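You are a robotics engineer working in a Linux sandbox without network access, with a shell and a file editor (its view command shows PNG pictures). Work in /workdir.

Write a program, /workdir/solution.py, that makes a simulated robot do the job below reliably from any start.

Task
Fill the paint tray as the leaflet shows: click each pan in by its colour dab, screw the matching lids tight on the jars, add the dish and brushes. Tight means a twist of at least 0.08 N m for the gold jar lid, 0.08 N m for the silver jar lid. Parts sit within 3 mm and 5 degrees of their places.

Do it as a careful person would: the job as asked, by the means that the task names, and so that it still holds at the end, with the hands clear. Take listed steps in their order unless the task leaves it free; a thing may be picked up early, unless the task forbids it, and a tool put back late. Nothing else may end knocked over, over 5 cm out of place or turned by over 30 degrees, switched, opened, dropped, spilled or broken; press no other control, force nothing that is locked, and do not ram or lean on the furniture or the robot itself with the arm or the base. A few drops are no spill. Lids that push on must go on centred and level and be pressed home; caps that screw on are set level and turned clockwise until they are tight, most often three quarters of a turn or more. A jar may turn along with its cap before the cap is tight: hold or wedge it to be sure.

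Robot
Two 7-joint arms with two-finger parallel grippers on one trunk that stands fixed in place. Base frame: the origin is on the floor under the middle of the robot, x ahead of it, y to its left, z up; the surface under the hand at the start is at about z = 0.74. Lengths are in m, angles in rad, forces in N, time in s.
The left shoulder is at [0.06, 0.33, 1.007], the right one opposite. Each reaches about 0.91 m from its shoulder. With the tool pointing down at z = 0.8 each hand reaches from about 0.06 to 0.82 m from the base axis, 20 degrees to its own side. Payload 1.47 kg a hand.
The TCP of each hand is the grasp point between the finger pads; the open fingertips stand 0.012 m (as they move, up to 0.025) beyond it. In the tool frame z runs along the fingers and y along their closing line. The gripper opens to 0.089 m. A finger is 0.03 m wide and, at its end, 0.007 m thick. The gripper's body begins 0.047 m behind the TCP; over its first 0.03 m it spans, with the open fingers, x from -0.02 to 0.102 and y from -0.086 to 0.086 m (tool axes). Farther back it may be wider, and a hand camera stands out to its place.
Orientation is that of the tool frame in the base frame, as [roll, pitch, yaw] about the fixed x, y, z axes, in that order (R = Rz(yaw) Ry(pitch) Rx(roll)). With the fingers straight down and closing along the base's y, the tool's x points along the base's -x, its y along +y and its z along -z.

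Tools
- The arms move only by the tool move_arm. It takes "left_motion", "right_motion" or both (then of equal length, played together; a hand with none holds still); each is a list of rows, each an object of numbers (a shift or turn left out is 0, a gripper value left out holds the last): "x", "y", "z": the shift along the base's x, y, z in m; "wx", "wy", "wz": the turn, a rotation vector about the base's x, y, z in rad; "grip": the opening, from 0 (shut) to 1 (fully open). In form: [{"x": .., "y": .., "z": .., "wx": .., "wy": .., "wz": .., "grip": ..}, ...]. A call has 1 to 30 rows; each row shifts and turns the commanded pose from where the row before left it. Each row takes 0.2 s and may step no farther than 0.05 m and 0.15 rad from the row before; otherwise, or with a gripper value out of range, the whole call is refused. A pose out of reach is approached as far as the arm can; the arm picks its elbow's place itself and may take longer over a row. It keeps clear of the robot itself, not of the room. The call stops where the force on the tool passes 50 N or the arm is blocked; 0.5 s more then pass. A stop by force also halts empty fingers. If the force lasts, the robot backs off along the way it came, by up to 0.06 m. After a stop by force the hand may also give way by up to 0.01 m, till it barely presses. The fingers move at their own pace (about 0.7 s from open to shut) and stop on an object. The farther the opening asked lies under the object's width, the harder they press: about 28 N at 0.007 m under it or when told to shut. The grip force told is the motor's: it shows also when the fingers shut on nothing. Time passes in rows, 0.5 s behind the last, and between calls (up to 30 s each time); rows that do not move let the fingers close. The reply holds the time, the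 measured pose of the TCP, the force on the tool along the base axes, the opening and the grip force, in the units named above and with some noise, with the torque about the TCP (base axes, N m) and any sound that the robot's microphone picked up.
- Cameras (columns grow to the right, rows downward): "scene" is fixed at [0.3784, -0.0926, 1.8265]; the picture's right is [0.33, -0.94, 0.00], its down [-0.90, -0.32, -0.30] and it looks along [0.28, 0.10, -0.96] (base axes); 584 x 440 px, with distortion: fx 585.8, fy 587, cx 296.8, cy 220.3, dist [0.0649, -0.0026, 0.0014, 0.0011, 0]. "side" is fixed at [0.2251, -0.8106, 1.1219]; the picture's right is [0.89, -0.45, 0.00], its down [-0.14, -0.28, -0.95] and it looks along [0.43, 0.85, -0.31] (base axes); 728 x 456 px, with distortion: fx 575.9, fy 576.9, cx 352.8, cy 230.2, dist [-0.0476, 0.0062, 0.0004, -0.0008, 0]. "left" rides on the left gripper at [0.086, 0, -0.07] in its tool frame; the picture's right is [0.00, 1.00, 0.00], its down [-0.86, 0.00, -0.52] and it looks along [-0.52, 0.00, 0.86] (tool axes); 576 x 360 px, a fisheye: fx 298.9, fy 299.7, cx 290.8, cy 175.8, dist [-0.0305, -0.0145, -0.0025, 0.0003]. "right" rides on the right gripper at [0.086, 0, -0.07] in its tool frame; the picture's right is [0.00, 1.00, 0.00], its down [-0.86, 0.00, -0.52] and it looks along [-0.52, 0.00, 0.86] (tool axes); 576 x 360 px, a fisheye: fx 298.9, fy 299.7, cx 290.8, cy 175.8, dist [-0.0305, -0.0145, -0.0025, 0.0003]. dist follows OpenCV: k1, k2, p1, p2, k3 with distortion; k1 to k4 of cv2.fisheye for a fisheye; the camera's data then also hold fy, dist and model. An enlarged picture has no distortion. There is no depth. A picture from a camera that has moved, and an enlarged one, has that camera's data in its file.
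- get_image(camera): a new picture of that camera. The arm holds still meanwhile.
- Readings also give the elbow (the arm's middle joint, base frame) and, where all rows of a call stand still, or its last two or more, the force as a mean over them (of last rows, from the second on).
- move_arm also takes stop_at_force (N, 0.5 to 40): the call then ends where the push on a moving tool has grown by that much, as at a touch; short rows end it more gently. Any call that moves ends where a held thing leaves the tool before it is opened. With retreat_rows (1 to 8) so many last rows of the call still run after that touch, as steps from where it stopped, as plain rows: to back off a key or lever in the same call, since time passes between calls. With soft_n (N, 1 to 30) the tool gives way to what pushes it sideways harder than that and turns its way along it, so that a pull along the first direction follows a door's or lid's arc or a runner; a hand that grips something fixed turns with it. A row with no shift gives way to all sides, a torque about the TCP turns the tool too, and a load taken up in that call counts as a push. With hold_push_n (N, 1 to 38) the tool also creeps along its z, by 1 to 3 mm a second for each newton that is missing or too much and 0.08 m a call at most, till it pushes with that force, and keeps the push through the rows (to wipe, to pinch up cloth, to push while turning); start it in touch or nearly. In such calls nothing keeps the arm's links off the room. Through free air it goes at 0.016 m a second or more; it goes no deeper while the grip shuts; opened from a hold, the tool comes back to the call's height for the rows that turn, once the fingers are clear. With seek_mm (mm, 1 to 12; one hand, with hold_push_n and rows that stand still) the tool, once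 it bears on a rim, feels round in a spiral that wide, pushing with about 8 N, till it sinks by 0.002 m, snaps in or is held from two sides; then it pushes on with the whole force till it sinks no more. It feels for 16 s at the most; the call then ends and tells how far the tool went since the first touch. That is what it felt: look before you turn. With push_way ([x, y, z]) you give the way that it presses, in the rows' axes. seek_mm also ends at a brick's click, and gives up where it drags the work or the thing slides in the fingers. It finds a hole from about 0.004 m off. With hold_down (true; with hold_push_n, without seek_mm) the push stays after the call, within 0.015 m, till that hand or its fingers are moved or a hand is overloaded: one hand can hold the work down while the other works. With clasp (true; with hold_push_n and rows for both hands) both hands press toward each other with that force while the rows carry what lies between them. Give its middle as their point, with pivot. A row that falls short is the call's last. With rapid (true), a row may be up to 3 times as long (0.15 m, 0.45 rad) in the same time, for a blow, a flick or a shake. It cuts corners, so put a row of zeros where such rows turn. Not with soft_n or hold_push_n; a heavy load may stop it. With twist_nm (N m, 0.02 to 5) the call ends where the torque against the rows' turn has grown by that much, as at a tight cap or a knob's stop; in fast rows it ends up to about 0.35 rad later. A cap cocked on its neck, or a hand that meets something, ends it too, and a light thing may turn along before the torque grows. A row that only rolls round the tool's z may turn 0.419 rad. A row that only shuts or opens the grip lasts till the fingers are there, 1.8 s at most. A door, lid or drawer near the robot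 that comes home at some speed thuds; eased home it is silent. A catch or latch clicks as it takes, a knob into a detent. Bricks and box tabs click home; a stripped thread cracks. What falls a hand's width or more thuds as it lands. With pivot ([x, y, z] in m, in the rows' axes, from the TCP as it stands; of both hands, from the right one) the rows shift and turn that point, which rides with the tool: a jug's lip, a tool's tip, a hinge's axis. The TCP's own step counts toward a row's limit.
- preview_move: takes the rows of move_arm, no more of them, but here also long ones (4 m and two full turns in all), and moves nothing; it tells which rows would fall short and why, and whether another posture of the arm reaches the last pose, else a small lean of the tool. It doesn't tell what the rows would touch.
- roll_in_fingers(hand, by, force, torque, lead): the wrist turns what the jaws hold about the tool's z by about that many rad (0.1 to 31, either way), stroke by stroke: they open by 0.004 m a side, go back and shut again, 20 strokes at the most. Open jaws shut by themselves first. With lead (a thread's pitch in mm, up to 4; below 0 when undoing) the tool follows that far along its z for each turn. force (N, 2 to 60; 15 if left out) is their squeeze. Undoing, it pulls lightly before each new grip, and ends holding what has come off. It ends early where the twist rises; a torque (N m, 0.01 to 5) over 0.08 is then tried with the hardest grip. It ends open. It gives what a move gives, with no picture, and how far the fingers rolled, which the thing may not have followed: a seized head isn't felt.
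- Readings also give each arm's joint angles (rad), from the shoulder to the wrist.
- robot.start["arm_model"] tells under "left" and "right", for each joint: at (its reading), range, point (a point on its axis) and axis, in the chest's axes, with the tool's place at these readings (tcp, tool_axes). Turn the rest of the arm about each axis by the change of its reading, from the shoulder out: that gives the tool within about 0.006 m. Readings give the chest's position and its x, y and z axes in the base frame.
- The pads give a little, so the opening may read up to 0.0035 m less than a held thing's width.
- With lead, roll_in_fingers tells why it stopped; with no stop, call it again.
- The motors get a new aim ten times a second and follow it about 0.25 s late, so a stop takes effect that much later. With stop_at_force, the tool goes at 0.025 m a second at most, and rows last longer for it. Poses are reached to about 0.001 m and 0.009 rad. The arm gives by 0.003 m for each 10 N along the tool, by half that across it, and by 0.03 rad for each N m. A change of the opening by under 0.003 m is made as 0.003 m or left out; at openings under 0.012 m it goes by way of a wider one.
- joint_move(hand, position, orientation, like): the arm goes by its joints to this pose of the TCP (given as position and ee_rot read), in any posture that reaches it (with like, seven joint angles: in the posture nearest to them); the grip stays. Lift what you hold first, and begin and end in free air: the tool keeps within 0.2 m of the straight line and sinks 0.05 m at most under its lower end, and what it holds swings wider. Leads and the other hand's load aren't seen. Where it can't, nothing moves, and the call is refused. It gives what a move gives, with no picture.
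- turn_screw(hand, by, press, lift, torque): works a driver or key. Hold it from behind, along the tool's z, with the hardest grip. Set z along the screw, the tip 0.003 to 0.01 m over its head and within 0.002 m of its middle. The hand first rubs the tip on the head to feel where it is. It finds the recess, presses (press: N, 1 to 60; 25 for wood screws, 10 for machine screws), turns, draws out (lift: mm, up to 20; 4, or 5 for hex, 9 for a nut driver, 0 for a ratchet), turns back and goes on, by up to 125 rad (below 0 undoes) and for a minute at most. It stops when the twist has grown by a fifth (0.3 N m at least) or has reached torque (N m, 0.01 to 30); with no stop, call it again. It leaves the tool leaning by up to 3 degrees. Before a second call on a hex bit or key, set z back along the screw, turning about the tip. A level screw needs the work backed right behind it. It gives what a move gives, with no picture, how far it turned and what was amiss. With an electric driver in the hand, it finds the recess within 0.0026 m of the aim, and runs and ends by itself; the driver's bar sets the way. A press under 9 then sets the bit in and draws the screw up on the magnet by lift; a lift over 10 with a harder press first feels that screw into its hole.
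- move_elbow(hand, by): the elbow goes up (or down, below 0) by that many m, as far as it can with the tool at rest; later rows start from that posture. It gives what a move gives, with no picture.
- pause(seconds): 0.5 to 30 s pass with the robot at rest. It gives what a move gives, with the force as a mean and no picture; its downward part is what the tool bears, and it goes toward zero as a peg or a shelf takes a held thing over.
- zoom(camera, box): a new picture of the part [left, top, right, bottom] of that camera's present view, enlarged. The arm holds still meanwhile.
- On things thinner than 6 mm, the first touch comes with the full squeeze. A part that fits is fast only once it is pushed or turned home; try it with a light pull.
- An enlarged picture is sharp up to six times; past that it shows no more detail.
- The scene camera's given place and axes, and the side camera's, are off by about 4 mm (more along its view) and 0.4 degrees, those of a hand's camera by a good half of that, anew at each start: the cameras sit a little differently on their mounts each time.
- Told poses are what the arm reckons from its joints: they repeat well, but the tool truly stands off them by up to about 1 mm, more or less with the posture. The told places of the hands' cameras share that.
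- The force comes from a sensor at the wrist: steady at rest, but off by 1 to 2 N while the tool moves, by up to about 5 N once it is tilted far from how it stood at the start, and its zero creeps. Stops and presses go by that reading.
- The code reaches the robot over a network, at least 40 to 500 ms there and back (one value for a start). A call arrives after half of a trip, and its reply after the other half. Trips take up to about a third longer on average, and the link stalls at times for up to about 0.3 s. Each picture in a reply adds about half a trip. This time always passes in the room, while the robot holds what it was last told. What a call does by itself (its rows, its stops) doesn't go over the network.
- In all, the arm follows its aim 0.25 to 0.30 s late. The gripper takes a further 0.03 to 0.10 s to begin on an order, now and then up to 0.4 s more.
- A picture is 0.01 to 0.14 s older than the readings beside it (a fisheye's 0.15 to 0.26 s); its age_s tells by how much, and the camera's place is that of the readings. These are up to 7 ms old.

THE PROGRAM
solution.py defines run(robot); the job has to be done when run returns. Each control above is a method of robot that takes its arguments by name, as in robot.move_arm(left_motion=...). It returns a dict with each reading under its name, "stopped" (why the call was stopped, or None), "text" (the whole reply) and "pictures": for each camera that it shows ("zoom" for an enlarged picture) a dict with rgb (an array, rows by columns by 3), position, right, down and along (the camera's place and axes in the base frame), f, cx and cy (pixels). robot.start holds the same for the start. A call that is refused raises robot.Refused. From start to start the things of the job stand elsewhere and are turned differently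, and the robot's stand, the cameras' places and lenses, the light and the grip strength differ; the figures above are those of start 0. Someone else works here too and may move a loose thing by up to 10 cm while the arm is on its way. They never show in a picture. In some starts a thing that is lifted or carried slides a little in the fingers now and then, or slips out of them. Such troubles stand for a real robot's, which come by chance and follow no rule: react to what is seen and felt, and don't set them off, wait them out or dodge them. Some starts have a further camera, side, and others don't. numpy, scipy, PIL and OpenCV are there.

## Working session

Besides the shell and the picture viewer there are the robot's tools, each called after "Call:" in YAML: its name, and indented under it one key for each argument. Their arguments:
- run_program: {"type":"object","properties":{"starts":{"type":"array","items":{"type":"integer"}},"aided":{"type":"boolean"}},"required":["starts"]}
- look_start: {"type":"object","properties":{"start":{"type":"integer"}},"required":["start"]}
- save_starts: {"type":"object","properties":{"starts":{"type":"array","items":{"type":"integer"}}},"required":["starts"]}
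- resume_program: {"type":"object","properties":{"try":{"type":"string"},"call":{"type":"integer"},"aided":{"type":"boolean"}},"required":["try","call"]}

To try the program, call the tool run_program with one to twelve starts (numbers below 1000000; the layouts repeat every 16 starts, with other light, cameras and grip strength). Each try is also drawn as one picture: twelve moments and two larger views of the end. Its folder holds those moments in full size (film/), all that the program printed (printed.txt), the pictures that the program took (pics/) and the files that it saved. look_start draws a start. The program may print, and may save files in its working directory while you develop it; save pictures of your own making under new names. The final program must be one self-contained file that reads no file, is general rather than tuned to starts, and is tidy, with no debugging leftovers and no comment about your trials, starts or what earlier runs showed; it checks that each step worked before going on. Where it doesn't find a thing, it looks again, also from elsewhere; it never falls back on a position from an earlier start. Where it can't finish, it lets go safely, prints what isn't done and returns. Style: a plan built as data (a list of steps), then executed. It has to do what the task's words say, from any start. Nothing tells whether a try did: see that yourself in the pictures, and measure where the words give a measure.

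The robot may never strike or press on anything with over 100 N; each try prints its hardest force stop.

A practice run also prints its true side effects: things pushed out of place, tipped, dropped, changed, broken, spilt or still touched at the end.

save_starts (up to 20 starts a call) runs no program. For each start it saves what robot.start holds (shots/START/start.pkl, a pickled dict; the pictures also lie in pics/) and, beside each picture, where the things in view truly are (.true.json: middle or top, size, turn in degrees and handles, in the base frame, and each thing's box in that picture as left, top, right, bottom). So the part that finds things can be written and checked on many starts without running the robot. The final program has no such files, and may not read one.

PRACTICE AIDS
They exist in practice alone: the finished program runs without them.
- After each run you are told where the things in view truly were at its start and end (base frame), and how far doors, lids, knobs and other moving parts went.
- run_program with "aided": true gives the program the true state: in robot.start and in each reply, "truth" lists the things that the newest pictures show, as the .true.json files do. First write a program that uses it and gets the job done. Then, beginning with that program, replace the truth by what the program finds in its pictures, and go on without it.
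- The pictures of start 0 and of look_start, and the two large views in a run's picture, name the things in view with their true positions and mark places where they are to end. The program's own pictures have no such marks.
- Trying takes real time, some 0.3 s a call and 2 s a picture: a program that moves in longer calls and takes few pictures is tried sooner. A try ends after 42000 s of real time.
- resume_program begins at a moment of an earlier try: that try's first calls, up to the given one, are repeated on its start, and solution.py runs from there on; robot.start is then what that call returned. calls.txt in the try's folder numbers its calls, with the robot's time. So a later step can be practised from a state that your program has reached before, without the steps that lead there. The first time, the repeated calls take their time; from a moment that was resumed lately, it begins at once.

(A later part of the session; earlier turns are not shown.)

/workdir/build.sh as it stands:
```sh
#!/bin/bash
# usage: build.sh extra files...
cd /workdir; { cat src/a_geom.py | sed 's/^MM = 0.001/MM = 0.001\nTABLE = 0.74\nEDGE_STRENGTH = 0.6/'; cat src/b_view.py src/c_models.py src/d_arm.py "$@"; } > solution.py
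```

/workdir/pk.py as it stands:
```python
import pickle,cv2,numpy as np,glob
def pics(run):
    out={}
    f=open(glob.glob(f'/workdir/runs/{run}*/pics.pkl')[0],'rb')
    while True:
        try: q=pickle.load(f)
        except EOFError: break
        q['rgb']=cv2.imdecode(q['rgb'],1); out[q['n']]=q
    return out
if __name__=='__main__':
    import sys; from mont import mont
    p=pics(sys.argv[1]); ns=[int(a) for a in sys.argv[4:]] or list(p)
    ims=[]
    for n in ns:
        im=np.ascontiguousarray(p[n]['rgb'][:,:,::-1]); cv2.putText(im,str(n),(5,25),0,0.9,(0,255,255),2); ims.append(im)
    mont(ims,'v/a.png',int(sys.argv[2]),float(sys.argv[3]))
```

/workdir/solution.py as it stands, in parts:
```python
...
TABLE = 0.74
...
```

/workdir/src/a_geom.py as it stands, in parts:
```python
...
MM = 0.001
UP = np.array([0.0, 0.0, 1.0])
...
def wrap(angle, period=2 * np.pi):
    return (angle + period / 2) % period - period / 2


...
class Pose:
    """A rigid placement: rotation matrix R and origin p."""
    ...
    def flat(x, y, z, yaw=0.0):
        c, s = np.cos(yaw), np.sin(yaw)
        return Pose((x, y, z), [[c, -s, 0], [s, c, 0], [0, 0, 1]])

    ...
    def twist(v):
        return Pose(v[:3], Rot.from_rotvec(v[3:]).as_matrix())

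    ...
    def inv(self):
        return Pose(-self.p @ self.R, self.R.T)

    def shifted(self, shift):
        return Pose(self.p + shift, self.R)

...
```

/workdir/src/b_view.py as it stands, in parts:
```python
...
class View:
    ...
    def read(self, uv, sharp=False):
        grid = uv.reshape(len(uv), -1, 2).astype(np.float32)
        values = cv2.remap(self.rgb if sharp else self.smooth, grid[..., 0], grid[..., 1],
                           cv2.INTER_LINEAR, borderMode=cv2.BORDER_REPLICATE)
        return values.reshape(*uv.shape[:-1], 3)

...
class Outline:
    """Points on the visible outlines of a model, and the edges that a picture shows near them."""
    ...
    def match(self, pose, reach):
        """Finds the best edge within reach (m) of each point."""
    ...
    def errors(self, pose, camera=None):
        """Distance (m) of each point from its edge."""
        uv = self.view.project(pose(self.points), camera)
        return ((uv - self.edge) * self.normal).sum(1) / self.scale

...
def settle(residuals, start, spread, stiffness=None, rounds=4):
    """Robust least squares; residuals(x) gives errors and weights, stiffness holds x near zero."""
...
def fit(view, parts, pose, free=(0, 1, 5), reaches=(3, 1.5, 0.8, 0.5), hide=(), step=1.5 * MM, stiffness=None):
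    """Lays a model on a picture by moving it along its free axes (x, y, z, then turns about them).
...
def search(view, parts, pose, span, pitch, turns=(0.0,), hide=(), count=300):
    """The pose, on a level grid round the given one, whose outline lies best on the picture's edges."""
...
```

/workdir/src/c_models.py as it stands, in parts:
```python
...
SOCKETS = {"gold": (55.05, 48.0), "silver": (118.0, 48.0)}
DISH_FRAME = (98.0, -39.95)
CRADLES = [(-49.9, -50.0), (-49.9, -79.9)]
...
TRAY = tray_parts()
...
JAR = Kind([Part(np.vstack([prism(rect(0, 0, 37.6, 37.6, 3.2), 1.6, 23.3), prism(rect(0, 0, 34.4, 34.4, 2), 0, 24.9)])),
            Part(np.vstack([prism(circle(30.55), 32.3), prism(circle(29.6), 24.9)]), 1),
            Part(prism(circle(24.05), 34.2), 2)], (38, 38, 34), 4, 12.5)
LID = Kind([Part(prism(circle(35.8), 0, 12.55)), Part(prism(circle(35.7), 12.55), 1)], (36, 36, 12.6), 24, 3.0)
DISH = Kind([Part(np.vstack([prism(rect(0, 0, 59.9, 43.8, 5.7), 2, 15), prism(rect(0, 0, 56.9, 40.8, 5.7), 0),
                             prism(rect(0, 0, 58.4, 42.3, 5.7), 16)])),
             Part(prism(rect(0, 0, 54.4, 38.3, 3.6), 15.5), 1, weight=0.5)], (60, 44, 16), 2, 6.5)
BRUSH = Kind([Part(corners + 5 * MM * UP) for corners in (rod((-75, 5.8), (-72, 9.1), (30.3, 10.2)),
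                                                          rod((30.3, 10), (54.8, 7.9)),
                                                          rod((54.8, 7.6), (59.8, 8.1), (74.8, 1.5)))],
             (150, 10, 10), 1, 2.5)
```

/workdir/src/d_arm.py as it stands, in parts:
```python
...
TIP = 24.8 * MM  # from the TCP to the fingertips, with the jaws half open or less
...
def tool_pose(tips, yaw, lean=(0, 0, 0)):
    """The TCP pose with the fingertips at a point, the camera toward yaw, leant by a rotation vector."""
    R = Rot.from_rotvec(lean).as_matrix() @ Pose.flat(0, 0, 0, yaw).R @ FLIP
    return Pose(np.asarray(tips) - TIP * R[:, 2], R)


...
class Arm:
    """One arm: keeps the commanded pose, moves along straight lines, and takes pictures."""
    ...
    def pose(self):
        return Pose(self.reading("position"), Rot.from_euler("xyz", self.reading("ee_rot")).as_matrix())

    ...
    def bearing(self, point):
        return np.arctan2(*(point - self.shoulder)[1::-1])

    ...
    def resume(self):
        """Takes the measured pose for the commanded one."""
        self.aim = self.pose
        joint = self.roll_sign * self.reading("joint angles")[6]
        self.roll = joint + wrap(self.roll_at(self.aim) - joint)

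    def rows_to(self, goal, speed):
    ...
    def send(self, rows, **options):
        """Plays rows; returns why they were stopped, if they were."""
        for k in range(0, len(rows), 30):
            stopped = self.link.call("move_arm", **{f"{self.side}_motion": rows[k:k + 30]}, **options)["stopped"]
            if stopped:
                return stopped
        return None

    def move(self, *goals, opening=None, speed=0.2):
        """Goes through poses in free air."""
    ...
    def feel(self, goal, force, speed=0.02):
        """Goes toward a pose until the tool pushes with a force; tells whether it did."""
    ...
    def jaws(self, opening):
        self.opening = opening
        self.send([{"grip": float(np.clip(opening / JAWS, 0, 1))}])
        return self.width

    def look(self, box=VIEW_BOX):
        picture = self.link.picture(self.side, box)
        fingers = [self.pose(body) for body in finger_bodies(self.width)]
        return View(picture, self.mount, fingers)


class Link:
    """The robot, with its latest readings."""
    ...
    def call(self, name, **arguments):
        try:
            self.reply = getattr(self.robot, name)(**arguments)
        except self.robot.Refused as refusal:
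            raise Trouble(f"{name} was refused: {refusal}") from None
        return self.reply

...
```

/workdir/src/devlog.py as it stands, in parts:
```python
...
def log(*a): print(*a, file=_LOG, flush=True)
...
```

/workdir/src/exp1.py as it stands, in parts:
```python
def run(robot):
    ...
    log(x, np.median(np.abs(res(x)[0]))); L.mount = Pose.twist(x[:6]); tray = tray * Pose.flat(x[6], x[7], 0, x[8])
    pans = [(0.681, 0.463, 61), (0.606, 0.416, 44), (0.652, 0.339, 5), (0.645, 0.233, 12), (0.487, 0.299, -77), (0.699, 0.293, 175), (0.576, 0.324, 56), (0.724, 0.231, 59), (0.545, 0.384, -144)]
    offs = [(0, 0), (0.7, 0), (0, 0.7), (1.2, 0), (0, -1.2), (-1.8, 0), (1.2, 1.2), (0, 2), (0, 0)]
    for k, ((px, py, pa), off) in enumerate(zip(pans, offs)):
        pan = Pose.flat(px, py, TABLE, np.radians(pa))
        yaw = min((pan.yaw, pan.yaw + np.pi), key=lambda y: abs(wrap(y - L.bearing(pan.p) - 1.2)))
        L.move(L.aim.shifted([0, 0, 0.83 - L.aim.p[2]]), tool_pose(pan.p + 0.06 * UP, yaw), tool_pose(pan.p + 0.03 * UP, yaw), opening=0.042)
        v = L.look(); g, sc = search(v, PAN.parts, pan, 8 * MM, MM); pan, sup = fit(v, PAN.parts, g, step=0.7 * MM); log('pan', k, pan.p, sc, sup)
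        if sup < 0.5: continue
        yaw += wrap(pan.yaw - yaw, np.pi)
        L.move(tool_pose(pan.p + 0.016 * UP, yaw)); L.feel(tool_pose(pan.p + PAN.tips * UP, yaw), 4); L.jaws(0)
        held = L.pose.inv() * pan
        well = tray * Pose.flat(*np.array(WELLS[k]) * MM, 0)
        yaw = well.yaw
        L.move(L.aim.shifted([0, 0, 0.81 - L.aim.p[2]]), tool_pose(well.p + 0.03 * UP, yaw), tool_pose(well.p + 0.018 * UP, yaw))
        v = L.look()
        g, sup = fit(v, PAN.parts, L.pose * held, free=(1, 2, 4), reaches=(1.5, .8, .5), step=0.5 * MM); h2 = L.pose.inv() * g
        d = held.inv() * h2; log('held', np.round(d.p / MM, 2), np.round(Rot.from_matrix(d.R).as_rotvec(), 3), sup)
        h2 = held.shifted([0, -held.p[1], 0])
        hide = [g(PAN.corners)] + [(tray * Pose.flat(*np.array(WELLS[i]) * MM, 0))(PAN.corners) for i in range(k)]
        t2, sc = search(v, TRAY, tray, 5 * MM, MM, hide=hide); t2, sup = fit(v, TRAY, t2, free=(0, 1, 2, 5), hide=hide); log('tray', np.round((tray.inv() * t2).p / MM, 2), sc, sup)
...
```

```bash
cd /workdir && cat > src/exp2.py <<'E'
def run(robot):
    link = Link(robot); L, R = Arm(link, 'left'), Arm(link, 'right')
    L.move(tool_pose([0.22, 0.52, 1.05], -0.5))
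    tray = Pose.flat(0.5942, 0.0635, 0.756, -0.245)
    views = []
    for (a, b, z, roll) in [(0.06, 0.0, 0.815, 2.2), (0.02, 0.0, 0.85, 0.7), (0.06, -0.03, 0.815, -0.8), (0.0, 0.0, 0.83, -2.3)]:
        p = tray([a, b, 0]); p[2] = z
        R.move(tool_pose(p, R.bearing(p) + roll)); v = R.look()
        g, sc = search(v, TRAY, tray, 10 * MM, MM); g, sup = fit(v, TRAY, g, free=(0, 1, 2, 5)); g, sup = fit(v, TRAY, g, free=range(6), reaches=(.8, .5))
        o = Outline(v, TRAY, g); o.match(g, 0.4 * MM); views.append(o); log(g.p, sc, sup)
    def res(x):
        return np.concatenate([o.errors(tray * Pose.flat(x[6], x[7], 0, x[8]), o.view.told * Pose.twist(x[:6])) for o in views]), np.concatenate([o.strength for o in views])
    x = np.zeros(9)
    for sp in (10, 2, 0.4): x = settle(res, x, sp * MM)
    log(x, np.median(np.abs(res(x)[0]))); R.mount = Pose.twist(x[:6]); tray = tray * Pose.flat(x[6], x[7], 0, x[8])
    def carry(kind, guess, yaw, place, pyaw, opening, above=0.02, z=0.83):
        nonlocal tray
        R.move(R.aim.shifted([0, 0, 0.86 - R.aim.p[2]]), tool_pose(guess.p + 0.09 * UP, yaw), tool_pose(guess.p + (kind.size[2] + 0.015) * UP, yaw), opening=opening)
        v = R.look([140, 30, 440, 330]); g, sc = search(v, kind.parts, guess, 12 * MM, MM); g, sup = fit(v, kind.parts, g, step=0.7 * MM, free=(0, 1) if kind is LID else (0, 1, 5)); log('part', g.p, g.yaw, sc, sup)
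        if kind is not LID: yaw += wrap(g.yaw - yaw, np.pi / 2)
        R.move(tool_pose(g.p + (kind.size[2] + 0.004) * UP, yaw)); R.feel(tool_pose(g.p + kind.tips * UP, yaw), 4); R.jaws(0)
        held = R.pose.inv() * g; held = held.shifted([0, -held.p[1], 0])
        spot = tray * place
        R.move(R.aim.shifted([0, 0, z + TIP - R.aim.p[2]]), tool_pose([*spot.p[:2], z], tray.yaw + pyaw), tool_pose(spot.p + (above + kind.tips) * UP, tray.yaw + pyaw))
        v = R.look([140, 30, 440, 330]); hide = [(R.pose * held)(kind.corners)] + HIDE
        t2, sc = search(v, TRAY, tray, 5 * MM, MM, hide=hide); t2, sup = fit(v, TRAY, t2, free=(0, 1, 2, 5), hide=hide); log('tray', np.round((tray.inv() * t2).p / MM, 2), sc, sup)
        tray = Pose.flat(*t2.p[:2], 0.756, t2.yaw)
        spot = t2 * place; c = tool_pose([0, 0, 0], tray.yaw + pyaw); goal = c.shifted(spot.p - (c * held).p)
        def rep(tag): log(tag, np.round(spot.inv()((R.pose * held).p) / MM, 2))
        return goal, rep, v
    HIDE = []
    for name, jar, lid in (('gold', (0.613, -0.283, -38), (.642, -.15)), ('silver', (0.561, -0.186, -102), (.672, -.243))):
        g = Pose.flat(*jar[:2], TABLE, np.radians(jar[2]))
        goal, rep, v = carry(JAR, g, g.yaw + (np.pi / 2 if name == 'silver' else 0), Pose.flat(*np.array(SOCKETS[name]) * MM, 0), 0, 0.055)
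        R.move(goal.shifted(0.013 * UP)); rep('over'); R.feel(goal.shifted(-0.003 * UP), 3, 0.02); rep('touch')
        for f in (10, 20): R.feel(R.aim.shifted(-0.01 * UP), f, 0.01); rep('push')
        R.jaws(0.05); R.move(R.aim.shifted(0.04 * UP)); R.look([140, 30, 440, 330])
        HIDE.append((tray * Pose.flat(*np.array(SOCKETS[name]) * MM, 0))(JAR.corners))
    for name, lid in (('gold', (.642, -.15)), ('silver', (.672, -.243))):
        g = Pose.flat(*lid, TABLE)
        goal, rep, v = carry(LID, g, 0, Pose.flat(*np.array(SOCKETS[name]) * MM, 0.0252), -np.pi / 2, 0.055, above=0.03)
        j, sup = fit(v, JAR.parts, tray * Pose.flat(*np.array(SOCKETS[name]) * MM, 0), hide=[R.pose(LID.corners + [0, 0, 0.012])]); log('jar', tray.inv()(j.p) / MM, sup)
        R.move(goal.shifted(0.013 * UP)); rep('over'); R.feel(goal.shifted(-0.003 * UP), 3, 0.01); rep('touch'); R.look([140, 30, 440, 330])
        if name == 'gold':
            for k in range(8):
                s = R.send([{'wz': -0.2}] * 2, hold_push_n=4, twist_nm=0.12); rep('turn')
                if s: break
            R.look([140, 30, 440, 330])
        for k in range(3):
            r = link.call('roll_in_fingers', hand='right', by=6.0, force=25, torque=0.15, lead=2.5); rep('roll'); log(r['text']); log({a: b for a, b in r.items() if not a.startswith(('left', 'right', 'chest')) and a not in ('text', 'truth')})
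            R.look([140, 30, 440, 330])
            if r['stopped']: break
        R.resume(); R.jaws(0.05)
        try: R.move(R.aim.shifted(0.03 * UP))
        except Trouble as e: log(e)
        R.look([140, 30, 440, 330])
    g = Pose.flat(0.619, -0.393, TABLE, np.radians(-113 + 180))
    goal, rep, v = carry(DISH, g, g.yaw, Pose.flat(*np.array(DISH_FRAME) * MM, 0), 0, 0.06, z=0.84)
    R.move(goal.shifted(0.008 * UP)); rep('over'); R.feel(goal.shifted(-0.003 * UP), 3, 0.02); rep('touch')
    for f in (10, 20): R.feel(R.aim.shifted(-0.01 * UP), f, 0.01); rep('push')
    R.jaws(0.055); R.move(R.aim.shifted(0.04 * UP)); R.look([140, 30, 440, 330])
    g = Pose.flat(0.739, -0.24, 0.751, -np.pi / 2)
    goal, rep, v = carry(BRUSH, g, g.yaw, Pose.flat(*np.array(CRADLES[0]) * MM, 0.0063), 0, 0.03, z=0.84)
    R.move(goal.shifted(0.012 * UP)); rep('over'); R.feel(goal.shifted(-0.003 * UP), 3, 0.02); rep('touch')
    for f in (10,): R.feel(R.aim.shifted(-0.01 * UP), f, 0.01); rep('push')
    R.jaws(0.02); R.move(R.aim.shifted(0.04 * UP)); R.look([140, 30, 440, 330])
E
./build.sh src/devlog.py src/exp2.py
```

```text
(no output)
```

Call:
run_program:
  starts: [0]

```text
start 0: the program crashed; ended at 35 s after 16 calls; force stops 0; side effects: colours gold jar is still touched; picture: runs/011_start0/film.png
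truly, at the start (base frame, m): paint tray middle [0.594, 0.064, 0.755], turned -14.0 degrees; gold wax jar middle [0.613, -0.283, 0.757], turned -38.0 degrees; silver wax jar middle [0.561, -0.186, 0.757], turned -102.0 degrees; mixing dish middle [0.619, -0.393, 0.748], turned -113.0 degrees; blue paintbrush middle [0.739, -0.24, 0.756], turned -90.0 degrees; blue paintbrush middle [0.781, -0.24, 0.756], turned -90.0 degrees; white paint pan middle [0.681, 0.463, 0.746], turned 61.0 degrees; yellow paint pan middle [0.606, 0.416, 0.746], turned 44.0 degrees; orange paint pan middle [0.652, 0.339, 0.746], turned 5.0 degrees; red paint pan middle [0.645, 0.233, 0.746], turned 12.0 degrees; pink paint pan middle [0.841, 0.321, 0.746], turned 113.0 degrees; purple paint pan middle [0.487, 0.299, 0.746], turned -77.0 degrees; blue paint pan middle [0.699, 0.293, 0.746], turned 175.0 degrees; teal paint pan middle [0.576, 0.324, 0.746], turned 56.0 degrees; green paint pan middle [0.724, 0.231, 0.746], turned 59.0 degrees; brown paint pan middle [0.545, 0.384, 0.746], turned -144.0 degrees
truly, at the end (base frame, m): paint tray middle [0.594, 0.064, 0.755], turned -14.0 degrees; gold wax jar middle [0.655, 0.071, 0.834], turned -15.0 degrees; silver wax jar middle [0.561, -0.186, 0.757], turned -102.0 degrees; mixing dish middle [0.619, -0.393, 0.748], turned -113.0 degrees; blue paintbrush middle [0.739, -0.24, 0.756], turned -90.0 degrees; blue paintbrush middle [0.781, -0.24, 0.756], turned -90.0 degrees; white paint pan middle [0.681, 0.463, 0.746], turned 61.0 degrees; yellow paint pan middle [0.606, 0.416, 0.746], turned 44.0 degrees; orange paint pan middle [0.652, 0.339, 0.746], turned 5.0 degrees; red paint pan middle [0.645, 0.233, 0.746], turned 12.0 degrees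; pink paint pan middle [0.841, 0.321, 0.746], turned 113.0 degrees; purple paint pan middle [0.487, 0.299, 0.746], turned -77.0 degrees; blue paint pan middle [0.699, 0.293, 0.746], turned 175.0 degrees; teal paint pan middle [0.576, 0.324, 0.746], turned 56.0 degrees; green paint pan middle [0.724, 0.231, 0.746], turned 59.0 degrees; brown paint pan middle [0.545, 0.384, 0.746], turned -144.0 degrees
Traceback (most recent call last):
  File "solution.py", line 591, in run
    goal, rep, v = carry(JAR, g, g.yaw + (np.pi / 2 if name == 'silver' else 0), Pose.flat(*np.array(SOCKETS[name]) * MM, 0), 0, 0.055)
                   ~~~~~^^^^^^^^^^^^^^^^^^^^^^^^^^^^^^^^^^^^^^^^^^^^^^^^^^^^^^^^^^^^^^^^^^^^^^^^^^^^^^^^^^^^^^^^^^^^^^^^^^^^^^^^^^^^^^^
  File "solution.py", line 581, in carry
    R.move(R.aim.shifted([0, 0, z + TIP - R.aim.p[2]]), tool_pose([*spot.p[:2], z], tray.yaw + pyaw), tool_pose(spot.p + (above + kind.tips) * UP, tray.yaw + pyaw))
    ~~~~~~^^^^^^^^^^^^^^^^^^^^^^^^^^^^^^^^^^^^^^^^^^^^^^^^^^^^^^^^^^^^^^^^^^^^^^^^^^^^^^^^^^^^^^^^^^^^^^^^^^^^^^^^^^^^^^^^^^^^^^^^^^^^^^^^^^^^^^^^^^^^^^^^^^^^^^^^^^
  File "solution.py", line 495, in move
    raise Trouble(f"the {self.side} hand did not arrive ({stopped or 'it fell short'})")
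<run_path>.Trouble: the right hand did not arrive (it fell short)
```

```bash
cd /workdir && python - <<'E'
s=open('src/exp2.py').read()
s=s.replace("    HIDE = []\n","""    HIDE = []
    bar = tray([0.0296, -0.065, 0.004]); y = tray.yaw + np.pi / 2
    R.move(tool_pose(bar + 0.04 * UP, y), opening=0.025); R.move(tool_pose(bar, y)); R.jaws(0)
    R.move(R.aim.shifted([-0.09, -0.03, 0]), speed=0.04); R.jaws(0.025); R.move(R.aim.shifted(0.05 * UP))
    tray = tray.shifted([-0.09, -0.03, 0]); v = R.look(); tray, sc = search(v, TRAY, tray, 10 * MM, MM, turns=np.radians([-4, -2, 0, 2, 4])); tray, sup = fit(v, TRAY, tray); log('tray', tray.p, tray.yaw, sc, sup)
""")
open('src/exp2.py','w').write(s)
E
./build.sh src/devlog.py src/exp2.py
```

```text
(no output)
```

Call:
run_program:
  starts: [0]

```text
start 0: the program crashed; ended at 34 s after 14 calls; force stops 0; side effects: colours tray is still touched; picture: runs/012_start0/film.png
truly, at the start (base frame, m): paint tray middle [0.594, 0.064, 0.755], turned -14.0 degrees; gold wax jar middle [0.613, -0.283, 0.757], turned -38.0 degrees; silver wax jar middle [0.561, -0.186, 0.757], turned -102.0 degrees; mixing dish middle [0.619, -0.393, 0.748], turned -113.0 degrees; blue paintbrush middle [0.739, -0.24, 0.756], turned -90.0 degrees; blue paintbrush middle [0.781, -0.24, 0.756], turned -90.0 degrees; white paint pan middle [0.681, 0.463, 0.746], turned 61.0 degrees; yellow paint pan middle [0.606, 0.416, 0.746], turned 44.0 degrees; orange paint pan middle [0.652, 0.339, 0.746], turned 5.0 degrees; red paint pan middle [0.645, 0.233, 0.746], turned 12.0 degrees; pink paint pan middle [0.841, 0.321, 0.746], turned 113.0 degrees; purple paint pan middle [0.487, 0.299, 0.746], turned -77.0 degrees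; blue paint pan middle [0.699, 0.293, 0.746], turned 175.0 degrees; teal paint pan middle [0.576, 0.324, 0.746], turned 56.0 degrees; green paint pan middle [0.724, 0.231, 0.746], turned 59.0 degrees; brown paint pan middle [0.545, 0.384, 0.746], turned -144.0 degrees
truly, at the end (base frame, m): paint tray middle [0.51, 0.033, 0.755], turned -15.0 degrees; gold wax jar middle [0.613, -0.283, 0.757], turned -38.0 degrees; silver wax jar middle [0.561, -0.186, 0.757], turned -102.0 degrees; mixing dish middle [0.619, -0.393, 0.748], turned -113.0 degrees; blue paintbrush middle [0.739, -0.24, 0.756], turned -90.0 degrees; blue paintbrush middle [0.781, -0.24, 0.756], turned -90.0 degrees; white paint pan middle [0.681, 0.463, 0.746], turned 61.0 degrees; yellow paint pan middle [0.606, 0.416, 0.746], turned 44.0 degrees; orange paint pan middle [0.652, 0.339, 0.746], turned 5.0 degrees; red paint pan middle [0.645, 0.233, 0.746], turned 12.0 degrees; pink paint pan middle [0.841, 0.321, 0.746], turned 113.0 degrees; purple paint pan middle [0.487, 0.299, 0.746], turned -77.0 degrees; blue paint pan middle [0.699, 0.293, 0.746], turned 175.0 degrees; teal paint pan middle [0.576, 0.324, 0.746], turned 56.0 degrees; green paint pan middle [0.724, 0.231, 0.746], turned 59.0 degrees; brown paint pan middle [0.545, 0.384, 0.746], turned -144.0 degrees
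Traceback (most recent call last):
  File "solution.py", line 591, in run
    R.move(R.aim.shifted([-0.09, -0.03, 0]), speed=0.04); R.jaws(0.025); R.move(R.aim.shifted(0.05 * UP))
    ~~~~~~^^^^^^^^^^^^^^^^^^^^^^^^^^^^^^^^^^^^^^^^^^^^^^
  File "solution.py", line 495, in move
    raise Trouble(f"the {self.side} hand did not arrive ({stopped or 'it fell short'})")
<run_path>.Trouble: the right hand did not arrive (it fell short)
```

```bash
cd /workdir && cat runs/012_start0/log.txt | grep -v "pic right" | grep -v "^left\|^right\|^chest\|^clock" | sed 's/ j7.* el [0-9.]*//' | cut -c1-330 | tail -n +10
```

```text
[0.595245   0.06663221 0.75729152] 0.8977051483612143 0.9660852713178295
[ 0.00074876 -0.00271092 -0.00053164  0.00286274  0.00093349  0.00161798
 -0.00017331  0.00010357  0.00057497] 0.0001128156597093429
  c11 27.8 move r n=24  [0.6076, -0.0069, 0.8251] [3.138, -0.002, 1.325] F [0.0, 0.1, 0.3] Tz -0.01 w 0.0248 0.1
  c12 29.1 move r n=3  [0.6078, -0.0071, 0.7848] [-3.14, 0.003, 1.325] F [0.0, -0.1, 0.4] Tz -0.02 w 0.0248 0.1
  c13 30.4 move r n=1  [0.6075, -0.0069, 0.7848] [-3.14, 0.002, 1.326] F [-1.5, -0.1, 0.4] Tz 0.07 w 0.0048 27.1
  c14 33.7 move r n=13  [0.5208, -0.0391, 0.7855] [3.136, 0.0, 1.309] F [3.2, -0.4, 0.2] Tz -0.38 w 0.0052 27.2
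```

```bash
cd /workdir && python - <<'E'
s=open('src/exp2.py').read()
s=s.replace("R.move(R.aim.shifted([-0.09, -0.03, 0]), speed=0.04); R.jaws(0.025); R.move(R.aim.shifted(0.05 * UP))","R.send(R.rows_to(R.aim.shifted([-0.09, -0.03, 0]), 0.04)); R.jaws(0.025); R.move(R.aim.shifted(0.05 * UP))")
s=s.replace("def run(robot):","def run(robot):\n    try: run2(robot)\n    except Trouble as e: log('TROUBLE', e)\ndef run2(robot):")
open('src/exp2.py','w').write(s)
E
./build.sh src/devlog.py src/exp2.py
```

```text
(no output)
```

Call:
run_program:
  starts: [0]

```text
start 0: the program ran to its end; ended at 189 s after 108 calls; force stops 0; side effects: none; picture: runs/013_start0/film.png
truly, at the start (base frame, m): paint tray middle [0.594, 0.064, 0.755], turned -14.0 degrees; gold wax jar middle [0.613, -0.283, 0.757], turned -38.0 degrees; silver wax jar middle [0.561, -0.186, 0.757], turned -102.0 degrees; mixing dish middle [0.619, -0.393, 0.748], turned -113.0 degrees; blue paintbrush middle [0.739, -0.24, 0.756], turned -90.0 degrees; blue paintbrush middle [0.781, -0.24, 0.756], turned -90.0 degrees; white paint pan middle [0.681, 0.463, 0.746], turned 61.0 degrees; yellow paint pan middle [0.606, 0.416, 0.746], turned 44.0 degrees; orange paint pan middle [0.652, 0.339, 0.746], turned 5.0 degrees; red paint pan middle [0.645, 0.233, 0.746], turned 12.0 degrees; pink paint pan middle [0.841, 0.321, 0.746], turned 113.0 degrees; purple paint pan middle [0.487, 0.299, 0.746], turned -77.0 degrees; blue paint pan middle [0.699, 0.293, 0.746], turned 175.0 degrees; teal paint pan middle [0.576, 0.324, 0.746], turned 56.0 degrees; green paint pan middle [0.724, 0.231, 0.746], turned 59.0 degrees; brown paint pan middle [0.545, 0.384, 0.746], turned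 -144.0 degrees
truly, at the end (base frame, m): paint tray middle [0.509, 0.034, 0.755], turned -15.0 degrees; gold wax jar middle [0.574, 0.067, 0.773], turned -15.0 degrees; silver wax jar middle [0.636, 0.05, 0.773], turned -104.0 degrees; mixing dish middle [0.649, -0.468, 0.748], turned -109.0 degrees; blue paintbrush middle [0.449, -0.002, 0.768], turned -14.0 degrees; blue paintbrush middle [0.781, -0.24, 0.756], turned -90.0 degrees; white paint pan middle [0.681, 0.463, 0.746], turned 61.0 degrees; yellow paint pan middle [0.606, 0.416, 0.746], turned 44.0 degrees; orange paint pan middle [0.652, 0.339, 0.746], turned 5.0 degrees; red paint pan middle [0.645, 0.233, 0.746], turned 12.0 degrees; pink paint pan middle [0.841, 0.321, 0.746], turned 113.0 degrees; purple paint pan middle [0.487, 0.299, 0.746], turned -77.0 degrees; blue paint pan middle [0.699, 0.293, 0.746], turned 175.0 degrees; teal paint pan middle [0.576, 0.324, 0.746], turned 56.0 degrees; green paint pan middle [0.724, 0.231, 0.746], turned 59.0 degrees; brown paint pan middle [0.545, 0.384, 0.746], turned -144.0 degrees
```

```bash
cd /workdir && cat runs/013_start0/log.txt | grep -v "pic right" | grep -v "^left\|^right\|^chest\|^clock" | sed 's/ j7.* el [0-9.]*//' | cut -c1-330 | tail -n +16
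```

```text
  c13 30.6 move r n=1  [0.6075, -0.0072, 0.7852] [-3.14, 0.002, 1.332] F [-1.8, 0.4, 0.7] Tz -0.32 w 0.0052 27.2
  c14 33.8 move r n=12  [0.5218, -0.0386, 0.7854] [3.135, -0.004, 1.325] F [3.7, 0.1, 0.2] Tz -0.42 w 0.0052 26.9
  c15 34.9 move r n=1  [0.5182, -0.0366, 0.7848] [-3.14, 0.002, 1.342] F [-0.2, -0.2, 0.4] Tz -0.01 w 0.0248 0.0
  c16 36.5 move r n=3  [0.518, -0.0369, 0.8353] [-3.14, 0.002, 1.342] F [0.0, -0.2, 0.2] Tz -0.01 w 0.0248 0.1
tray [0.50936901 0.03282031 0.756     ] -0.23448008744390691 0.8316262683814197 0.943864229765013
  c18 41.3 move r n=18  [0.6132, -0.2838, 0.8135] [3.138, 0.0, -0.659] F [-0.1, -0.1, 0.3] Tz -0.01 w 0.0548 0.1
part [ 0.61233882 -0.28305068  0.74      ] -0.6428572805571076 0.753931188398909 0.842
  c20 42.8 move r n=2  [0.6124, -0.2837, 0.8026] [3.14, -0.002, -0.642] F [-0.3, -0.1, 0.1] Tz 0.0 w 0.0548 0.1
  c21 44.9 move r n=7 {'stop_at_force': 4} [0.6128, -0.2839, 0.7768] [3.14, -0.002, -0.642] F [0.0, -0.3, 0.3] Tz 0.0 w 0.0548 0.0
  c22 46.2 move r n=1  [0.6125, -0.2838, 0.7778] [3.14, -0.002, -0.642] F [-0.3, -0.4, 0.6] Tz 0.0 w 0.038 28.3
  c23 49.7 move r n=14  [0.5736, 0.0666, 0.8129] [3.141, -0.004, -0.238] F [0.0, -0.1, -0.2] Tz -0.01 w 0.038 28.4
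tray [ 0.47 -0.17  0.92] 0.790755238072526 0.8468646864686469
  c25 51.2 move r n=2  [0.5752, 0.0659, 0.8078] [3.141, -0.002, -0.238] F [-0.1, -0.1, -0.2] Tz 0.0 w 0.038 27.6
over [ 0.26 -0.4  13.08]
  c26 53.4 move r n=5 {'stop_at_force': 3} [0.5754, 0.0672, 0.7938] [3.14, -0.002, -0.23] F [0.0, 0.6, 0.5] Tz -0.03 w 0.038 27.9 stop 5 (right hand): FORCE
touch [ 0.15  0.87 -0.92]
  c27 55.3 move r n=6 {'stop_at_force': 10} [0.5754, 0.0672, 0.7938] [3.14, -0.002, -0.229] F [0.1, 0.3, 0.8] Tz -0.01 w 0.038 27.8 stop 6 (right hand): FORCE
push [ 0.15  0.87 -0.92]
  c28 57.2 move r n=6 {'stop_at_force': 20} [0.5756, 0.0676, 0.7938] [3.141, -0.003, -0.232] F [-6.5, -1.6, 14.9] Tz -0.11 w 0.038 27.7
push [ 0.29  1.35 -0.92]
  c29 58.8 move r n=1  [0.5755, 0.0675, 0.7937] [3.141, -0.003, -0.234] F [-0.2, 0.0, 0.3] Tz -0.01 w 0.05 0.0
  c30 60.1 move r n=3  [0.5753, 0.0669, 0.8235] [3.141, -0.003, -0.234] F [-0.1, -0.2, 0.3] Tz -0.01 w 0.05 0.0
  c32 63.2 move r n=11  [0.5608, -0.1866, 0.814] [3.141, 0.001, -0.206] F [0.0, -0.1, 0.4] Tz -0.01 w 0.0552 0.1
part [ 0.56081195 -0.18603716  0.74      ] -1.7686807284517254 0.8530796586448164 0.888
  c34 64.7 move r n=2  [0.5612, -0.1865, 0.803] [-3.14, 0.002, -0.197] F [-0.1, -0.1, 0.3] Tz 0.0 w 0.0552 0.1
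  c35 66.8 move r n=7 {'stop_at_force': 4} [0.561, -0.1869, 0.777] [3.141, 0.002, -0.197] F [0.0, -0.1, 0.5] Tz 0.0 w 0.0552 0.1
  c36 68.6 move r n=1  [0.561, -0.1868, 0.7773] [3.141, 0.002, -0.197] F [0.1, -0.1, 0.4] Tz -0.01 w 0.038 27.5
  c37 71.7 move r n=12  [0.6357, 0.0523, 0.8127] [3.141, -0.002, -0.229] F [0.1, -0.3, -0.2] Tz -0.01 w 0.038 27.9
tray [ 0.56 -1.01  0.97] 0.7343219080497372 0.8042986425339367
  c39 73.2 move r n=2  [0.6369, 0.0504, 0.8071] [3.141, -0.002, -0.23] F [0.0, -0.1, -0.1] Tz -0.01 w 0.038 27.6
over [ 0.75 -0.13 12.83]
  c40 74.6 move r n=4 {'stop_at_force': 3} [0.6364, 0.0512, 0.803] [-3.142, -0.002, -0.239] F [-1.1, 0.1, 0.1] Tz -0.03 w 0.038 27.7 stop 3 (right hand): FORCE
touch [0.07 0.54 8.73]
  c41 76.5 move r n=6 {'stop_at_force': 10} [0.6358, 0.0514, 0.7934] [-3.14, -0.002, -0.239] F [-0.9, 2.3, 0.9] Tz -0.06 w 0.038 27.3
push [-0.55  0.67 -0.87]
  c42 78.4 move r n=6 {'stop_at_force': 20} [0.636, 0.0516, 0.7933] [-3.14, 0.0, -0.241] F [-8.1, -2.8, 16.0] Tz -0.15 w 0.038 27.9
push [-0.48  0.92 -0.97]
  c43 80.3 move r n=1  [0.6359, 0.0512, 0.7933] [-3.14, 0.0, -0.243] F [-0.2, -0.2, 0.4] Tz 0.0 w 0.05 0.0
  c44 81.7 move r n=3  [0.6362, 0.0501, 0.8225] [-3.14, 0.0, -0.234] F [0.0, -0.2, 0.3] Tz -0.01 w 0.05 0.1
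  c46 84.6 move r n=10  [0.6418, -0.1504, 0.7918] [-3.136, 0.0, -0.001] F [0.0, 0.0, 0.6] Tz -0.01 w 0.0552 0.0
part [ 0.64245598 -0.159931    0.74      ] 0.0 0.26007593819180524 0.1601123595505618
  c48 86.0 move r n=2  [0.6421, -0.1595, 0.7809] [-3.136, 0.0, -0.001] F [-0.1, -0.2, 0.4] Tz -0.01 w 0.0552 0.0
  c49 87.6 move r n=4 {'stop_at_force': 4} [0.643, -0.1594, 0.7748] [-3.136, 0.0, -0.001] F [0.0, -0.3, 0.4] Tz -0.01 w 0.0552 0.1 stop 4 (right hand): FORCE
  c50 88.9 move r n=1  [0.6429, -0.1587, 0.7775] [-3.14, 0.0, 0.001] F [-0.5, 1.1, 5.3] Tz -0.03 w 0.0 20.5
  c51 93.8 move r n=21  [0.5754, 0.0658, 0.8391] [3.141, 0.003, -1.808] F [-0.2, -0.2, 0.3] Tz -0.01 w 0.0 20.7
tray [-0.29  1.54  0.07] 0.8754964412636868 0.9396551724137931
jar [55.43136043 47.67581384  0.        ] 0.8926553672316384
  c53 95.3 move r n=2  [0.5747, 0.0665, 0.8314] [3.14, 0.002, -1.808] F [0.0, -0.4, 0.3] Tz -0.01 w 0.0 20.0
over [-0.16  0.12 12.63]
  c54 97.6 move r n=8 {'stop_at_force': 3} [0.5749, 0.0665, 0.8154] [3.14, 0.002, -1.808] F [0.0, -0.2, 0.4] Tz 0.0 w 0.0 20.6
touch [ 0.04  0.17 -3.37]
  c56 99.2 move r n=2 {'hold_push_n': 4, 'twist_nm': 0.12} [0.5755, 0.0672, 0.8143] [3.138, -0.002, -2.21] F [-0.8, -0.5, 3.6] Tz 0.0 w 0.0 22.2
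turn [ 0.54  0.86 -4.47]
  c57 100.3 move r n=2 {'hold_push_n': 4, 'twist_nm': 0.12} [0.5757, 0.0664, 0.8142] [3.14, 0.004, -2.609] F [1.0, -0.6, 3.6] Tz 0.02 w 0.0 21.1
turn [ 1.28  0.2  -4.57]
  c58 101.5 move r n=2 {'hold_push_n': 4, 'twist_nm': 0.12} [0.5751, 0.0631, 0.8144] [3.14, -0.012, -2.878] F [-0.3, -0.5, 2.1] Tz -0.02 w 0.0 21.9 right hand out of reach, approached as far as the arm can: row 2 (row 2: joint 7 at its end (1 is at the shoulder); short by 0.0 m and 0.052 rad) stop 2 (right hand): the torque grew
turn [ 1.05 -3.56 -4.37]
  c60 104.0 roll r n=0 {'by': 6.0, 'force': 25, 'torque': 0.15, 'lead': 2.5} [0.5755, 0.0626, 0.8145] [3.14, -0.012, -2.878] F [-0.1, -0.2, 0.6] Tz -0.01 w 0.0 20.9 fingers rolled: 0.0 strokes: 0 stopped: the jaws are shut, and hold nothing
roll [ 1.55 -3.95 -4.27]
fingers rolled: 0.0
strokes: 0
stopped: the jaws are shut, and hold nothing
{'stopped': 'the jaws are shut, and hold nothing', 'clock': 104.0, 'fingers rolled': 0.0, 'strokes': 0, 'pictures': {}}
  c62 105.6 move r n=1  [0.5756, 0.0632, 0.8142] [3.14, -0.011, -2.88] F [-0.1, 0.0, 0.2] Tz 0.0 w 0.0496 0.0
  c63 112.3 move r n=30  [0.576, 0.0621, 0.8351] [-3.126, 0.007, 1.313] F [0.0, 0.0, 0.0] Tz 0.0 w 0.0496 0.0
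  c64 116.2 move r n=16  [0.5756, 0.0633, 0.8462] [-3.14, -0.007, -2.876] F [0.0, -0.2, 0.4] Tz -0.01 w 0.0496 0.2
  c66 122.8 move r n=28  [0.6714, -0.2421, 0.7937] [-3.14, 0.002, -0.002] F [0.0, 0.0, 0.3] Tz 0.0 w 0.0544 0.1
part [ 0.67504661 -0.25456088  0.74      ] 0.0 0.16485097546367344 0.09269662921348315
  c68 124.2 move r n=2  [0.6746, -0.2538, 0.7828] [-3.138, 0.002, 0.0] F [0.0, -0.1, 0.4] Tz -0.01 w 0.0544 0.1
  c69 125.8 move r n=4 {'stop_at_force': 4} [0.6756, -0.254, 0.7747] [-3.136, 0.002, 0.0] F [-0.1, -0.1, 0.6] Tz -0.01 w 0.0544 0.3 stop 4 (right hand): FORCE
  c70 127.2 move r n=1  [0.6752, -0.2557, 0.7769] [3.142, 0.007, -0.002] F [-1.2, -0.9, 5.1] Tz -0.02 w 0.0 22.4
  c71 132.4 move r n=22  [0.6351, 0.0525, 0.8385] [3.141, 0.0, -1.808] F [-0.3, -0.1, 0.2] Tz 0.0 w 0.0 22.3
tray [ 0.31 -1.7   0.45] 0.8343381852804506 0.9344512195121951
jar [118.59587824  47.31745      0.        ] 0.8729281767955801
  c73 133.9 move r n=2  [0.6358, 0.051, 0.8315] [-3.142, 0.0, -1.805] F [-0.2, 0.0, 0.4] Tz 0.0 w 0.0 22.2
over [-0.14 -0.17 12.95]
  c74 136.2 move r n=8 {'stop_at_force': 3} [0.6361, 0.0512, 0.8158] [-3.142, 0.0, -1.805] F [-0.2, 0.1, 0.2] Tz 0.0 w 0.0 22.3
touch [ 0.11  0.1  -2.75]
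  c76 138.7 roll r n=0 {'by': 6.0, 'force': 25, 'torque': 0.15, 'lead': 2.5} [0.6361, 0.0511, 0.8159] [-3.142, 0.0, -1.805] F [0.0, -0.1, 0.2] Tz -0.01 w 0.0 22.2 fingers rolled: 0.0 strokes: 0 stopped: the jaws are shut, and hold nothing
roll [ 0.13 -0.   -2.65]
fingers rolled: 0.0
strokes: 0
stopped: the jaws are shut, and hold nothing
{'stopped': 'the jaws are shut, and hold nothing', 'clock': 138.7, 'fingers rolled': 0.0, 'strokes': 0, 'pictures': {}}
  c78 140.2 move r n=1  [0.6361, 0.0511, 0.8158] [3.141, 0.0, -1.796] F [-0.1, 0.1, 0.3] Tz 0.0 w 0.0496 0.1
  c79 141.3 move r n=2  [0.6356, 0.0511, 0.8462] [3.141, 0.0, -1.796] F [-0.1, 0.0, 0.3] Tz -0.01 w 0.0496 0.1
  c81 148.3 move r n=30  [0.6204, -0.3919, 0.795] [-3.14, 0.0, 1.175] F [-0.1, -0.3, 0.2] Tz 0.0 w 0.0596 0.0
  c82 149.2 move r n=1  [0.6194, -0.3914, 0.795] [-3.142, 0.0, 1.173] F [-0.1, -0.1, 0.2] Tz -0.01 w 0.0596 0.0
part [ 0.63105401 -0.40489901  0.74      ] 1.2939848864910168 0.17113524469528182 0.006793478260869565
  c84 150.8 move r n=3  [0.6315, -0.4042, 0.7847] [-3.14, 0.001, 1.295] F [-0.1, -0.1, 0.4] Tz -0.01 w 0.0596 0.0
  c85 152.3 move r n=4 {'stop_at_force': 4} [0.632, -0.4039, 0.771] [-3.14, 0.001, 1.295] F [-0.1, 0.0, 0.1] Tz -0.01 w 0.0596 0.1
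  c86 153.7 move r n=1  [0.6318, -0.4038, 0.7706] [-3.14, 0.001, 1.295] F [-0.1, 0.0, 0.2] Tz -0.01 w 0.0 23.1
  c87 158.8 move r n=22  [0.5966, -0.0295, 0.8066] [3.136, 0.002, -0.229] F [0.2, -0.2, 0.3] Tz 0.0 w 0.0 22.7
tray [-1.75  0.52  0.82] 0.7734771943317187 0.8745724059293044
  c89 160.3 move r n=2  [0.5959, -0.03, 0.7954] [3.136, 0.002, -0.229] F [-0.1, -0.2, 0.2] Tz 0.0 w 0.0 22.9
over [ 0.17 -0.4   7.98]
  c90 161.6 move r n=3 {'stop_at_force': 3} [0.5956, -0.0289, 0.7844] [3.141, -0.005, -0.236] F [-0.4, 0.1, 0.4] Tz -0.01 w 0.0 22.8
touch [-0.17  0.76 -3.03]
  c91 163.6 move r n=6 {'stop_at_force': 10} [0.5963, -0.0291, 0.7804] [3.141, -0.002, -0.235] F [-0.3, -0.3, 0.6] Tz -0.01 w 0.0 22.2 stop 6 (right hand): FORCE
push [ 0.47  0.73 -7.03]
  c92 165.5 move r n=6 {'stop_at_force': 20} [0.5965, -0.029, 0.7803] [-3.138, -0.002, -0.234] F [-7.1, -3.1, 16.7] Tz -0.01 w 0.0 22.1
push [ 0.64  1.   -7.13]
  c93 167.8 move r n=1  [0.5964, -0.0285, 0.7815] [-3.14, -0.004, -0.234] F [0.5, 0.6, 1.9] Tz -0.01 w 0.0548 0.0
  c94 169.1 move r n=3  [0.5959, -0.0296, 0.8102] [-3.14, -0.002, -0.234] F [-0.1, -0.2, 0.2] Tz -0.01 w 0.0548 0.1
  c96 173.1 move r n=15  [0.7385, -0.2393, 0.8001] [-3.138, -0.002, -1.571] F [-0.1, -0.3, -0.1] Tz -0.01 w 0.0296 0.2
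part [ 0.7390518  -0.24023816  0.751     ] -1.5591943878955605 0.7685983834441094 0.6594360086767896
  c98 174.7 move r n=2  [0.7386, -0.24, 0.7895] [-3.138, -0.002, -1.562] F [-0.1, -0.1, 0.1] Tz -0.01 w 0.0296 0.1
  c99 176.0 move r n=3 {'stop_at_force': 4} [0.739, -0.24, 0.7778] [-3.138, -0.002, -1.562] F [-0.1, -0.1, 0.1] Tz 0.0 w 0.0296 0.0
  c100 177.3 move r n=1  [0.739, -0.24, 0.778] [-3.138, -0.001, -1.553] F [-0.2, -0.3, 0.2] Tz -0.01 w 0.01 27.8
  c101 181.2 move r n=16  [0.4479, -0.0045, 0.8091] [3.141, 0.005, -0.23] F [0.0, -0.2, 0.0] Tz -0.01 w 0.0096 28.1
tray [-0.53  1.67  0.54] 0.8910014660089626 0.9039759939984996
  c103 182.7 move r n=2  [0.4473, -0.0028, 0.8019] [-3.136, -0.001, -0.239] F [-0.2, -0.2, 0.0] Tz -0.01 w 0.0096 27.8
over [-0.46 -0.04 12.06]
  c104 184.4 move r n=4 {'stop_at_force': 3} [0.448, -0.0027, 0.7898] [-3.136, 0.0, -0.241] F [-0.2, -0.2, 0.4] Tz -0.01 w 0.0096 27.7 stop 4 (right hand): FORCE
touch [ 0.17  0.23 -0.04]
  c105 186.0 move r n=6 {'stop_at_force': 10} [0.4478, -0.0026, 0.7898] [-3.138, 0.0, -0.239] F [-0.3, 0.0, 0.8] Tz -0.01 w 0.0096 27.7 stop 5 (right hand): FORCE
push [-0.05  0.22 -0.04]
  c106 187.1 move r n=1  [0.4473, -0.0027, 0.7897] [-3.138, 0.0, -0.239] F [0.1, -0.2, 0.2] Tz -0.01 w 0.02 0.0
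  c107 188.4 move r n=3  [0.4478, -0.0028, 0.8299] [-3.136, 0.0, -0.239] F [-0.1, -0.4, -0.1] Tz -0.01 w 0.02 0.1
```

```bash
cd /workdir && python pk.py 013 4 0.6 24 31 47 52 67 83 97 108
```

```text
(no output)
```

View /workdir/v/a.png

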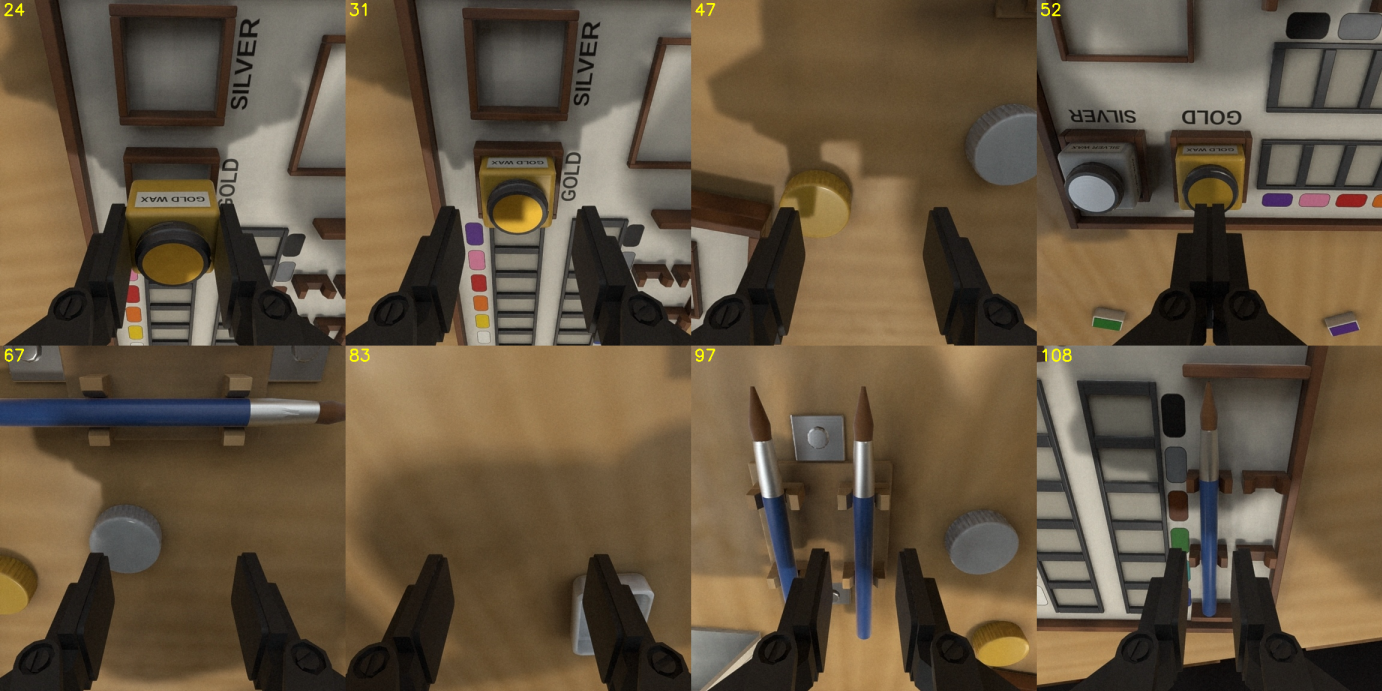

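```bash
cd /workdir && python - <<'E'
s=open('src/exp2.py').read()
s=s.replace("(.642, -.15)","(.648, -.122)").replace("(.672, -.243)","(.685, -.216)")
s=s.replace("search(v, kind.parts, guess, 12 * MM, MM)","search(v, kind.parts, guess, 20 * MM, MM)")
s=s.replace("        if kind is not LID: yaw +=","""        if sup < 0.5:
            R.move(R.aim.shifted(0.1 * UP)); v = R.look([110, 0, 470, 358]); g, sc = search(v, kind.parts, guess, 100 * MM, 3 * MM, turns=np.radians(np.arange(-30, 31, 6)))
            g, sup = fit(v, kind.parts, g); log('again', g.p, sc, sup)
            R.move(tool_pose(g.p + (kind.size[2] + 0.015) * UP, yaw)); v = R.look([140, 30, 440, 330]); g, sup = fit(v, kind.parts, g, step=0.7 * MM); log('again', g.p, sc, sup)
        if kind is not LID: yaw +=""")
s=s.replace("0.0252), -np.pi / 2,","0.0252), np.pi * 0.8,")
s=s[:s.index("    g = Pose.flat(0.739")]
open('src/exp2.py','w').write(s)
E
./build.sh src/devlog.py src/exp2.py
```

```text
(no output)
```

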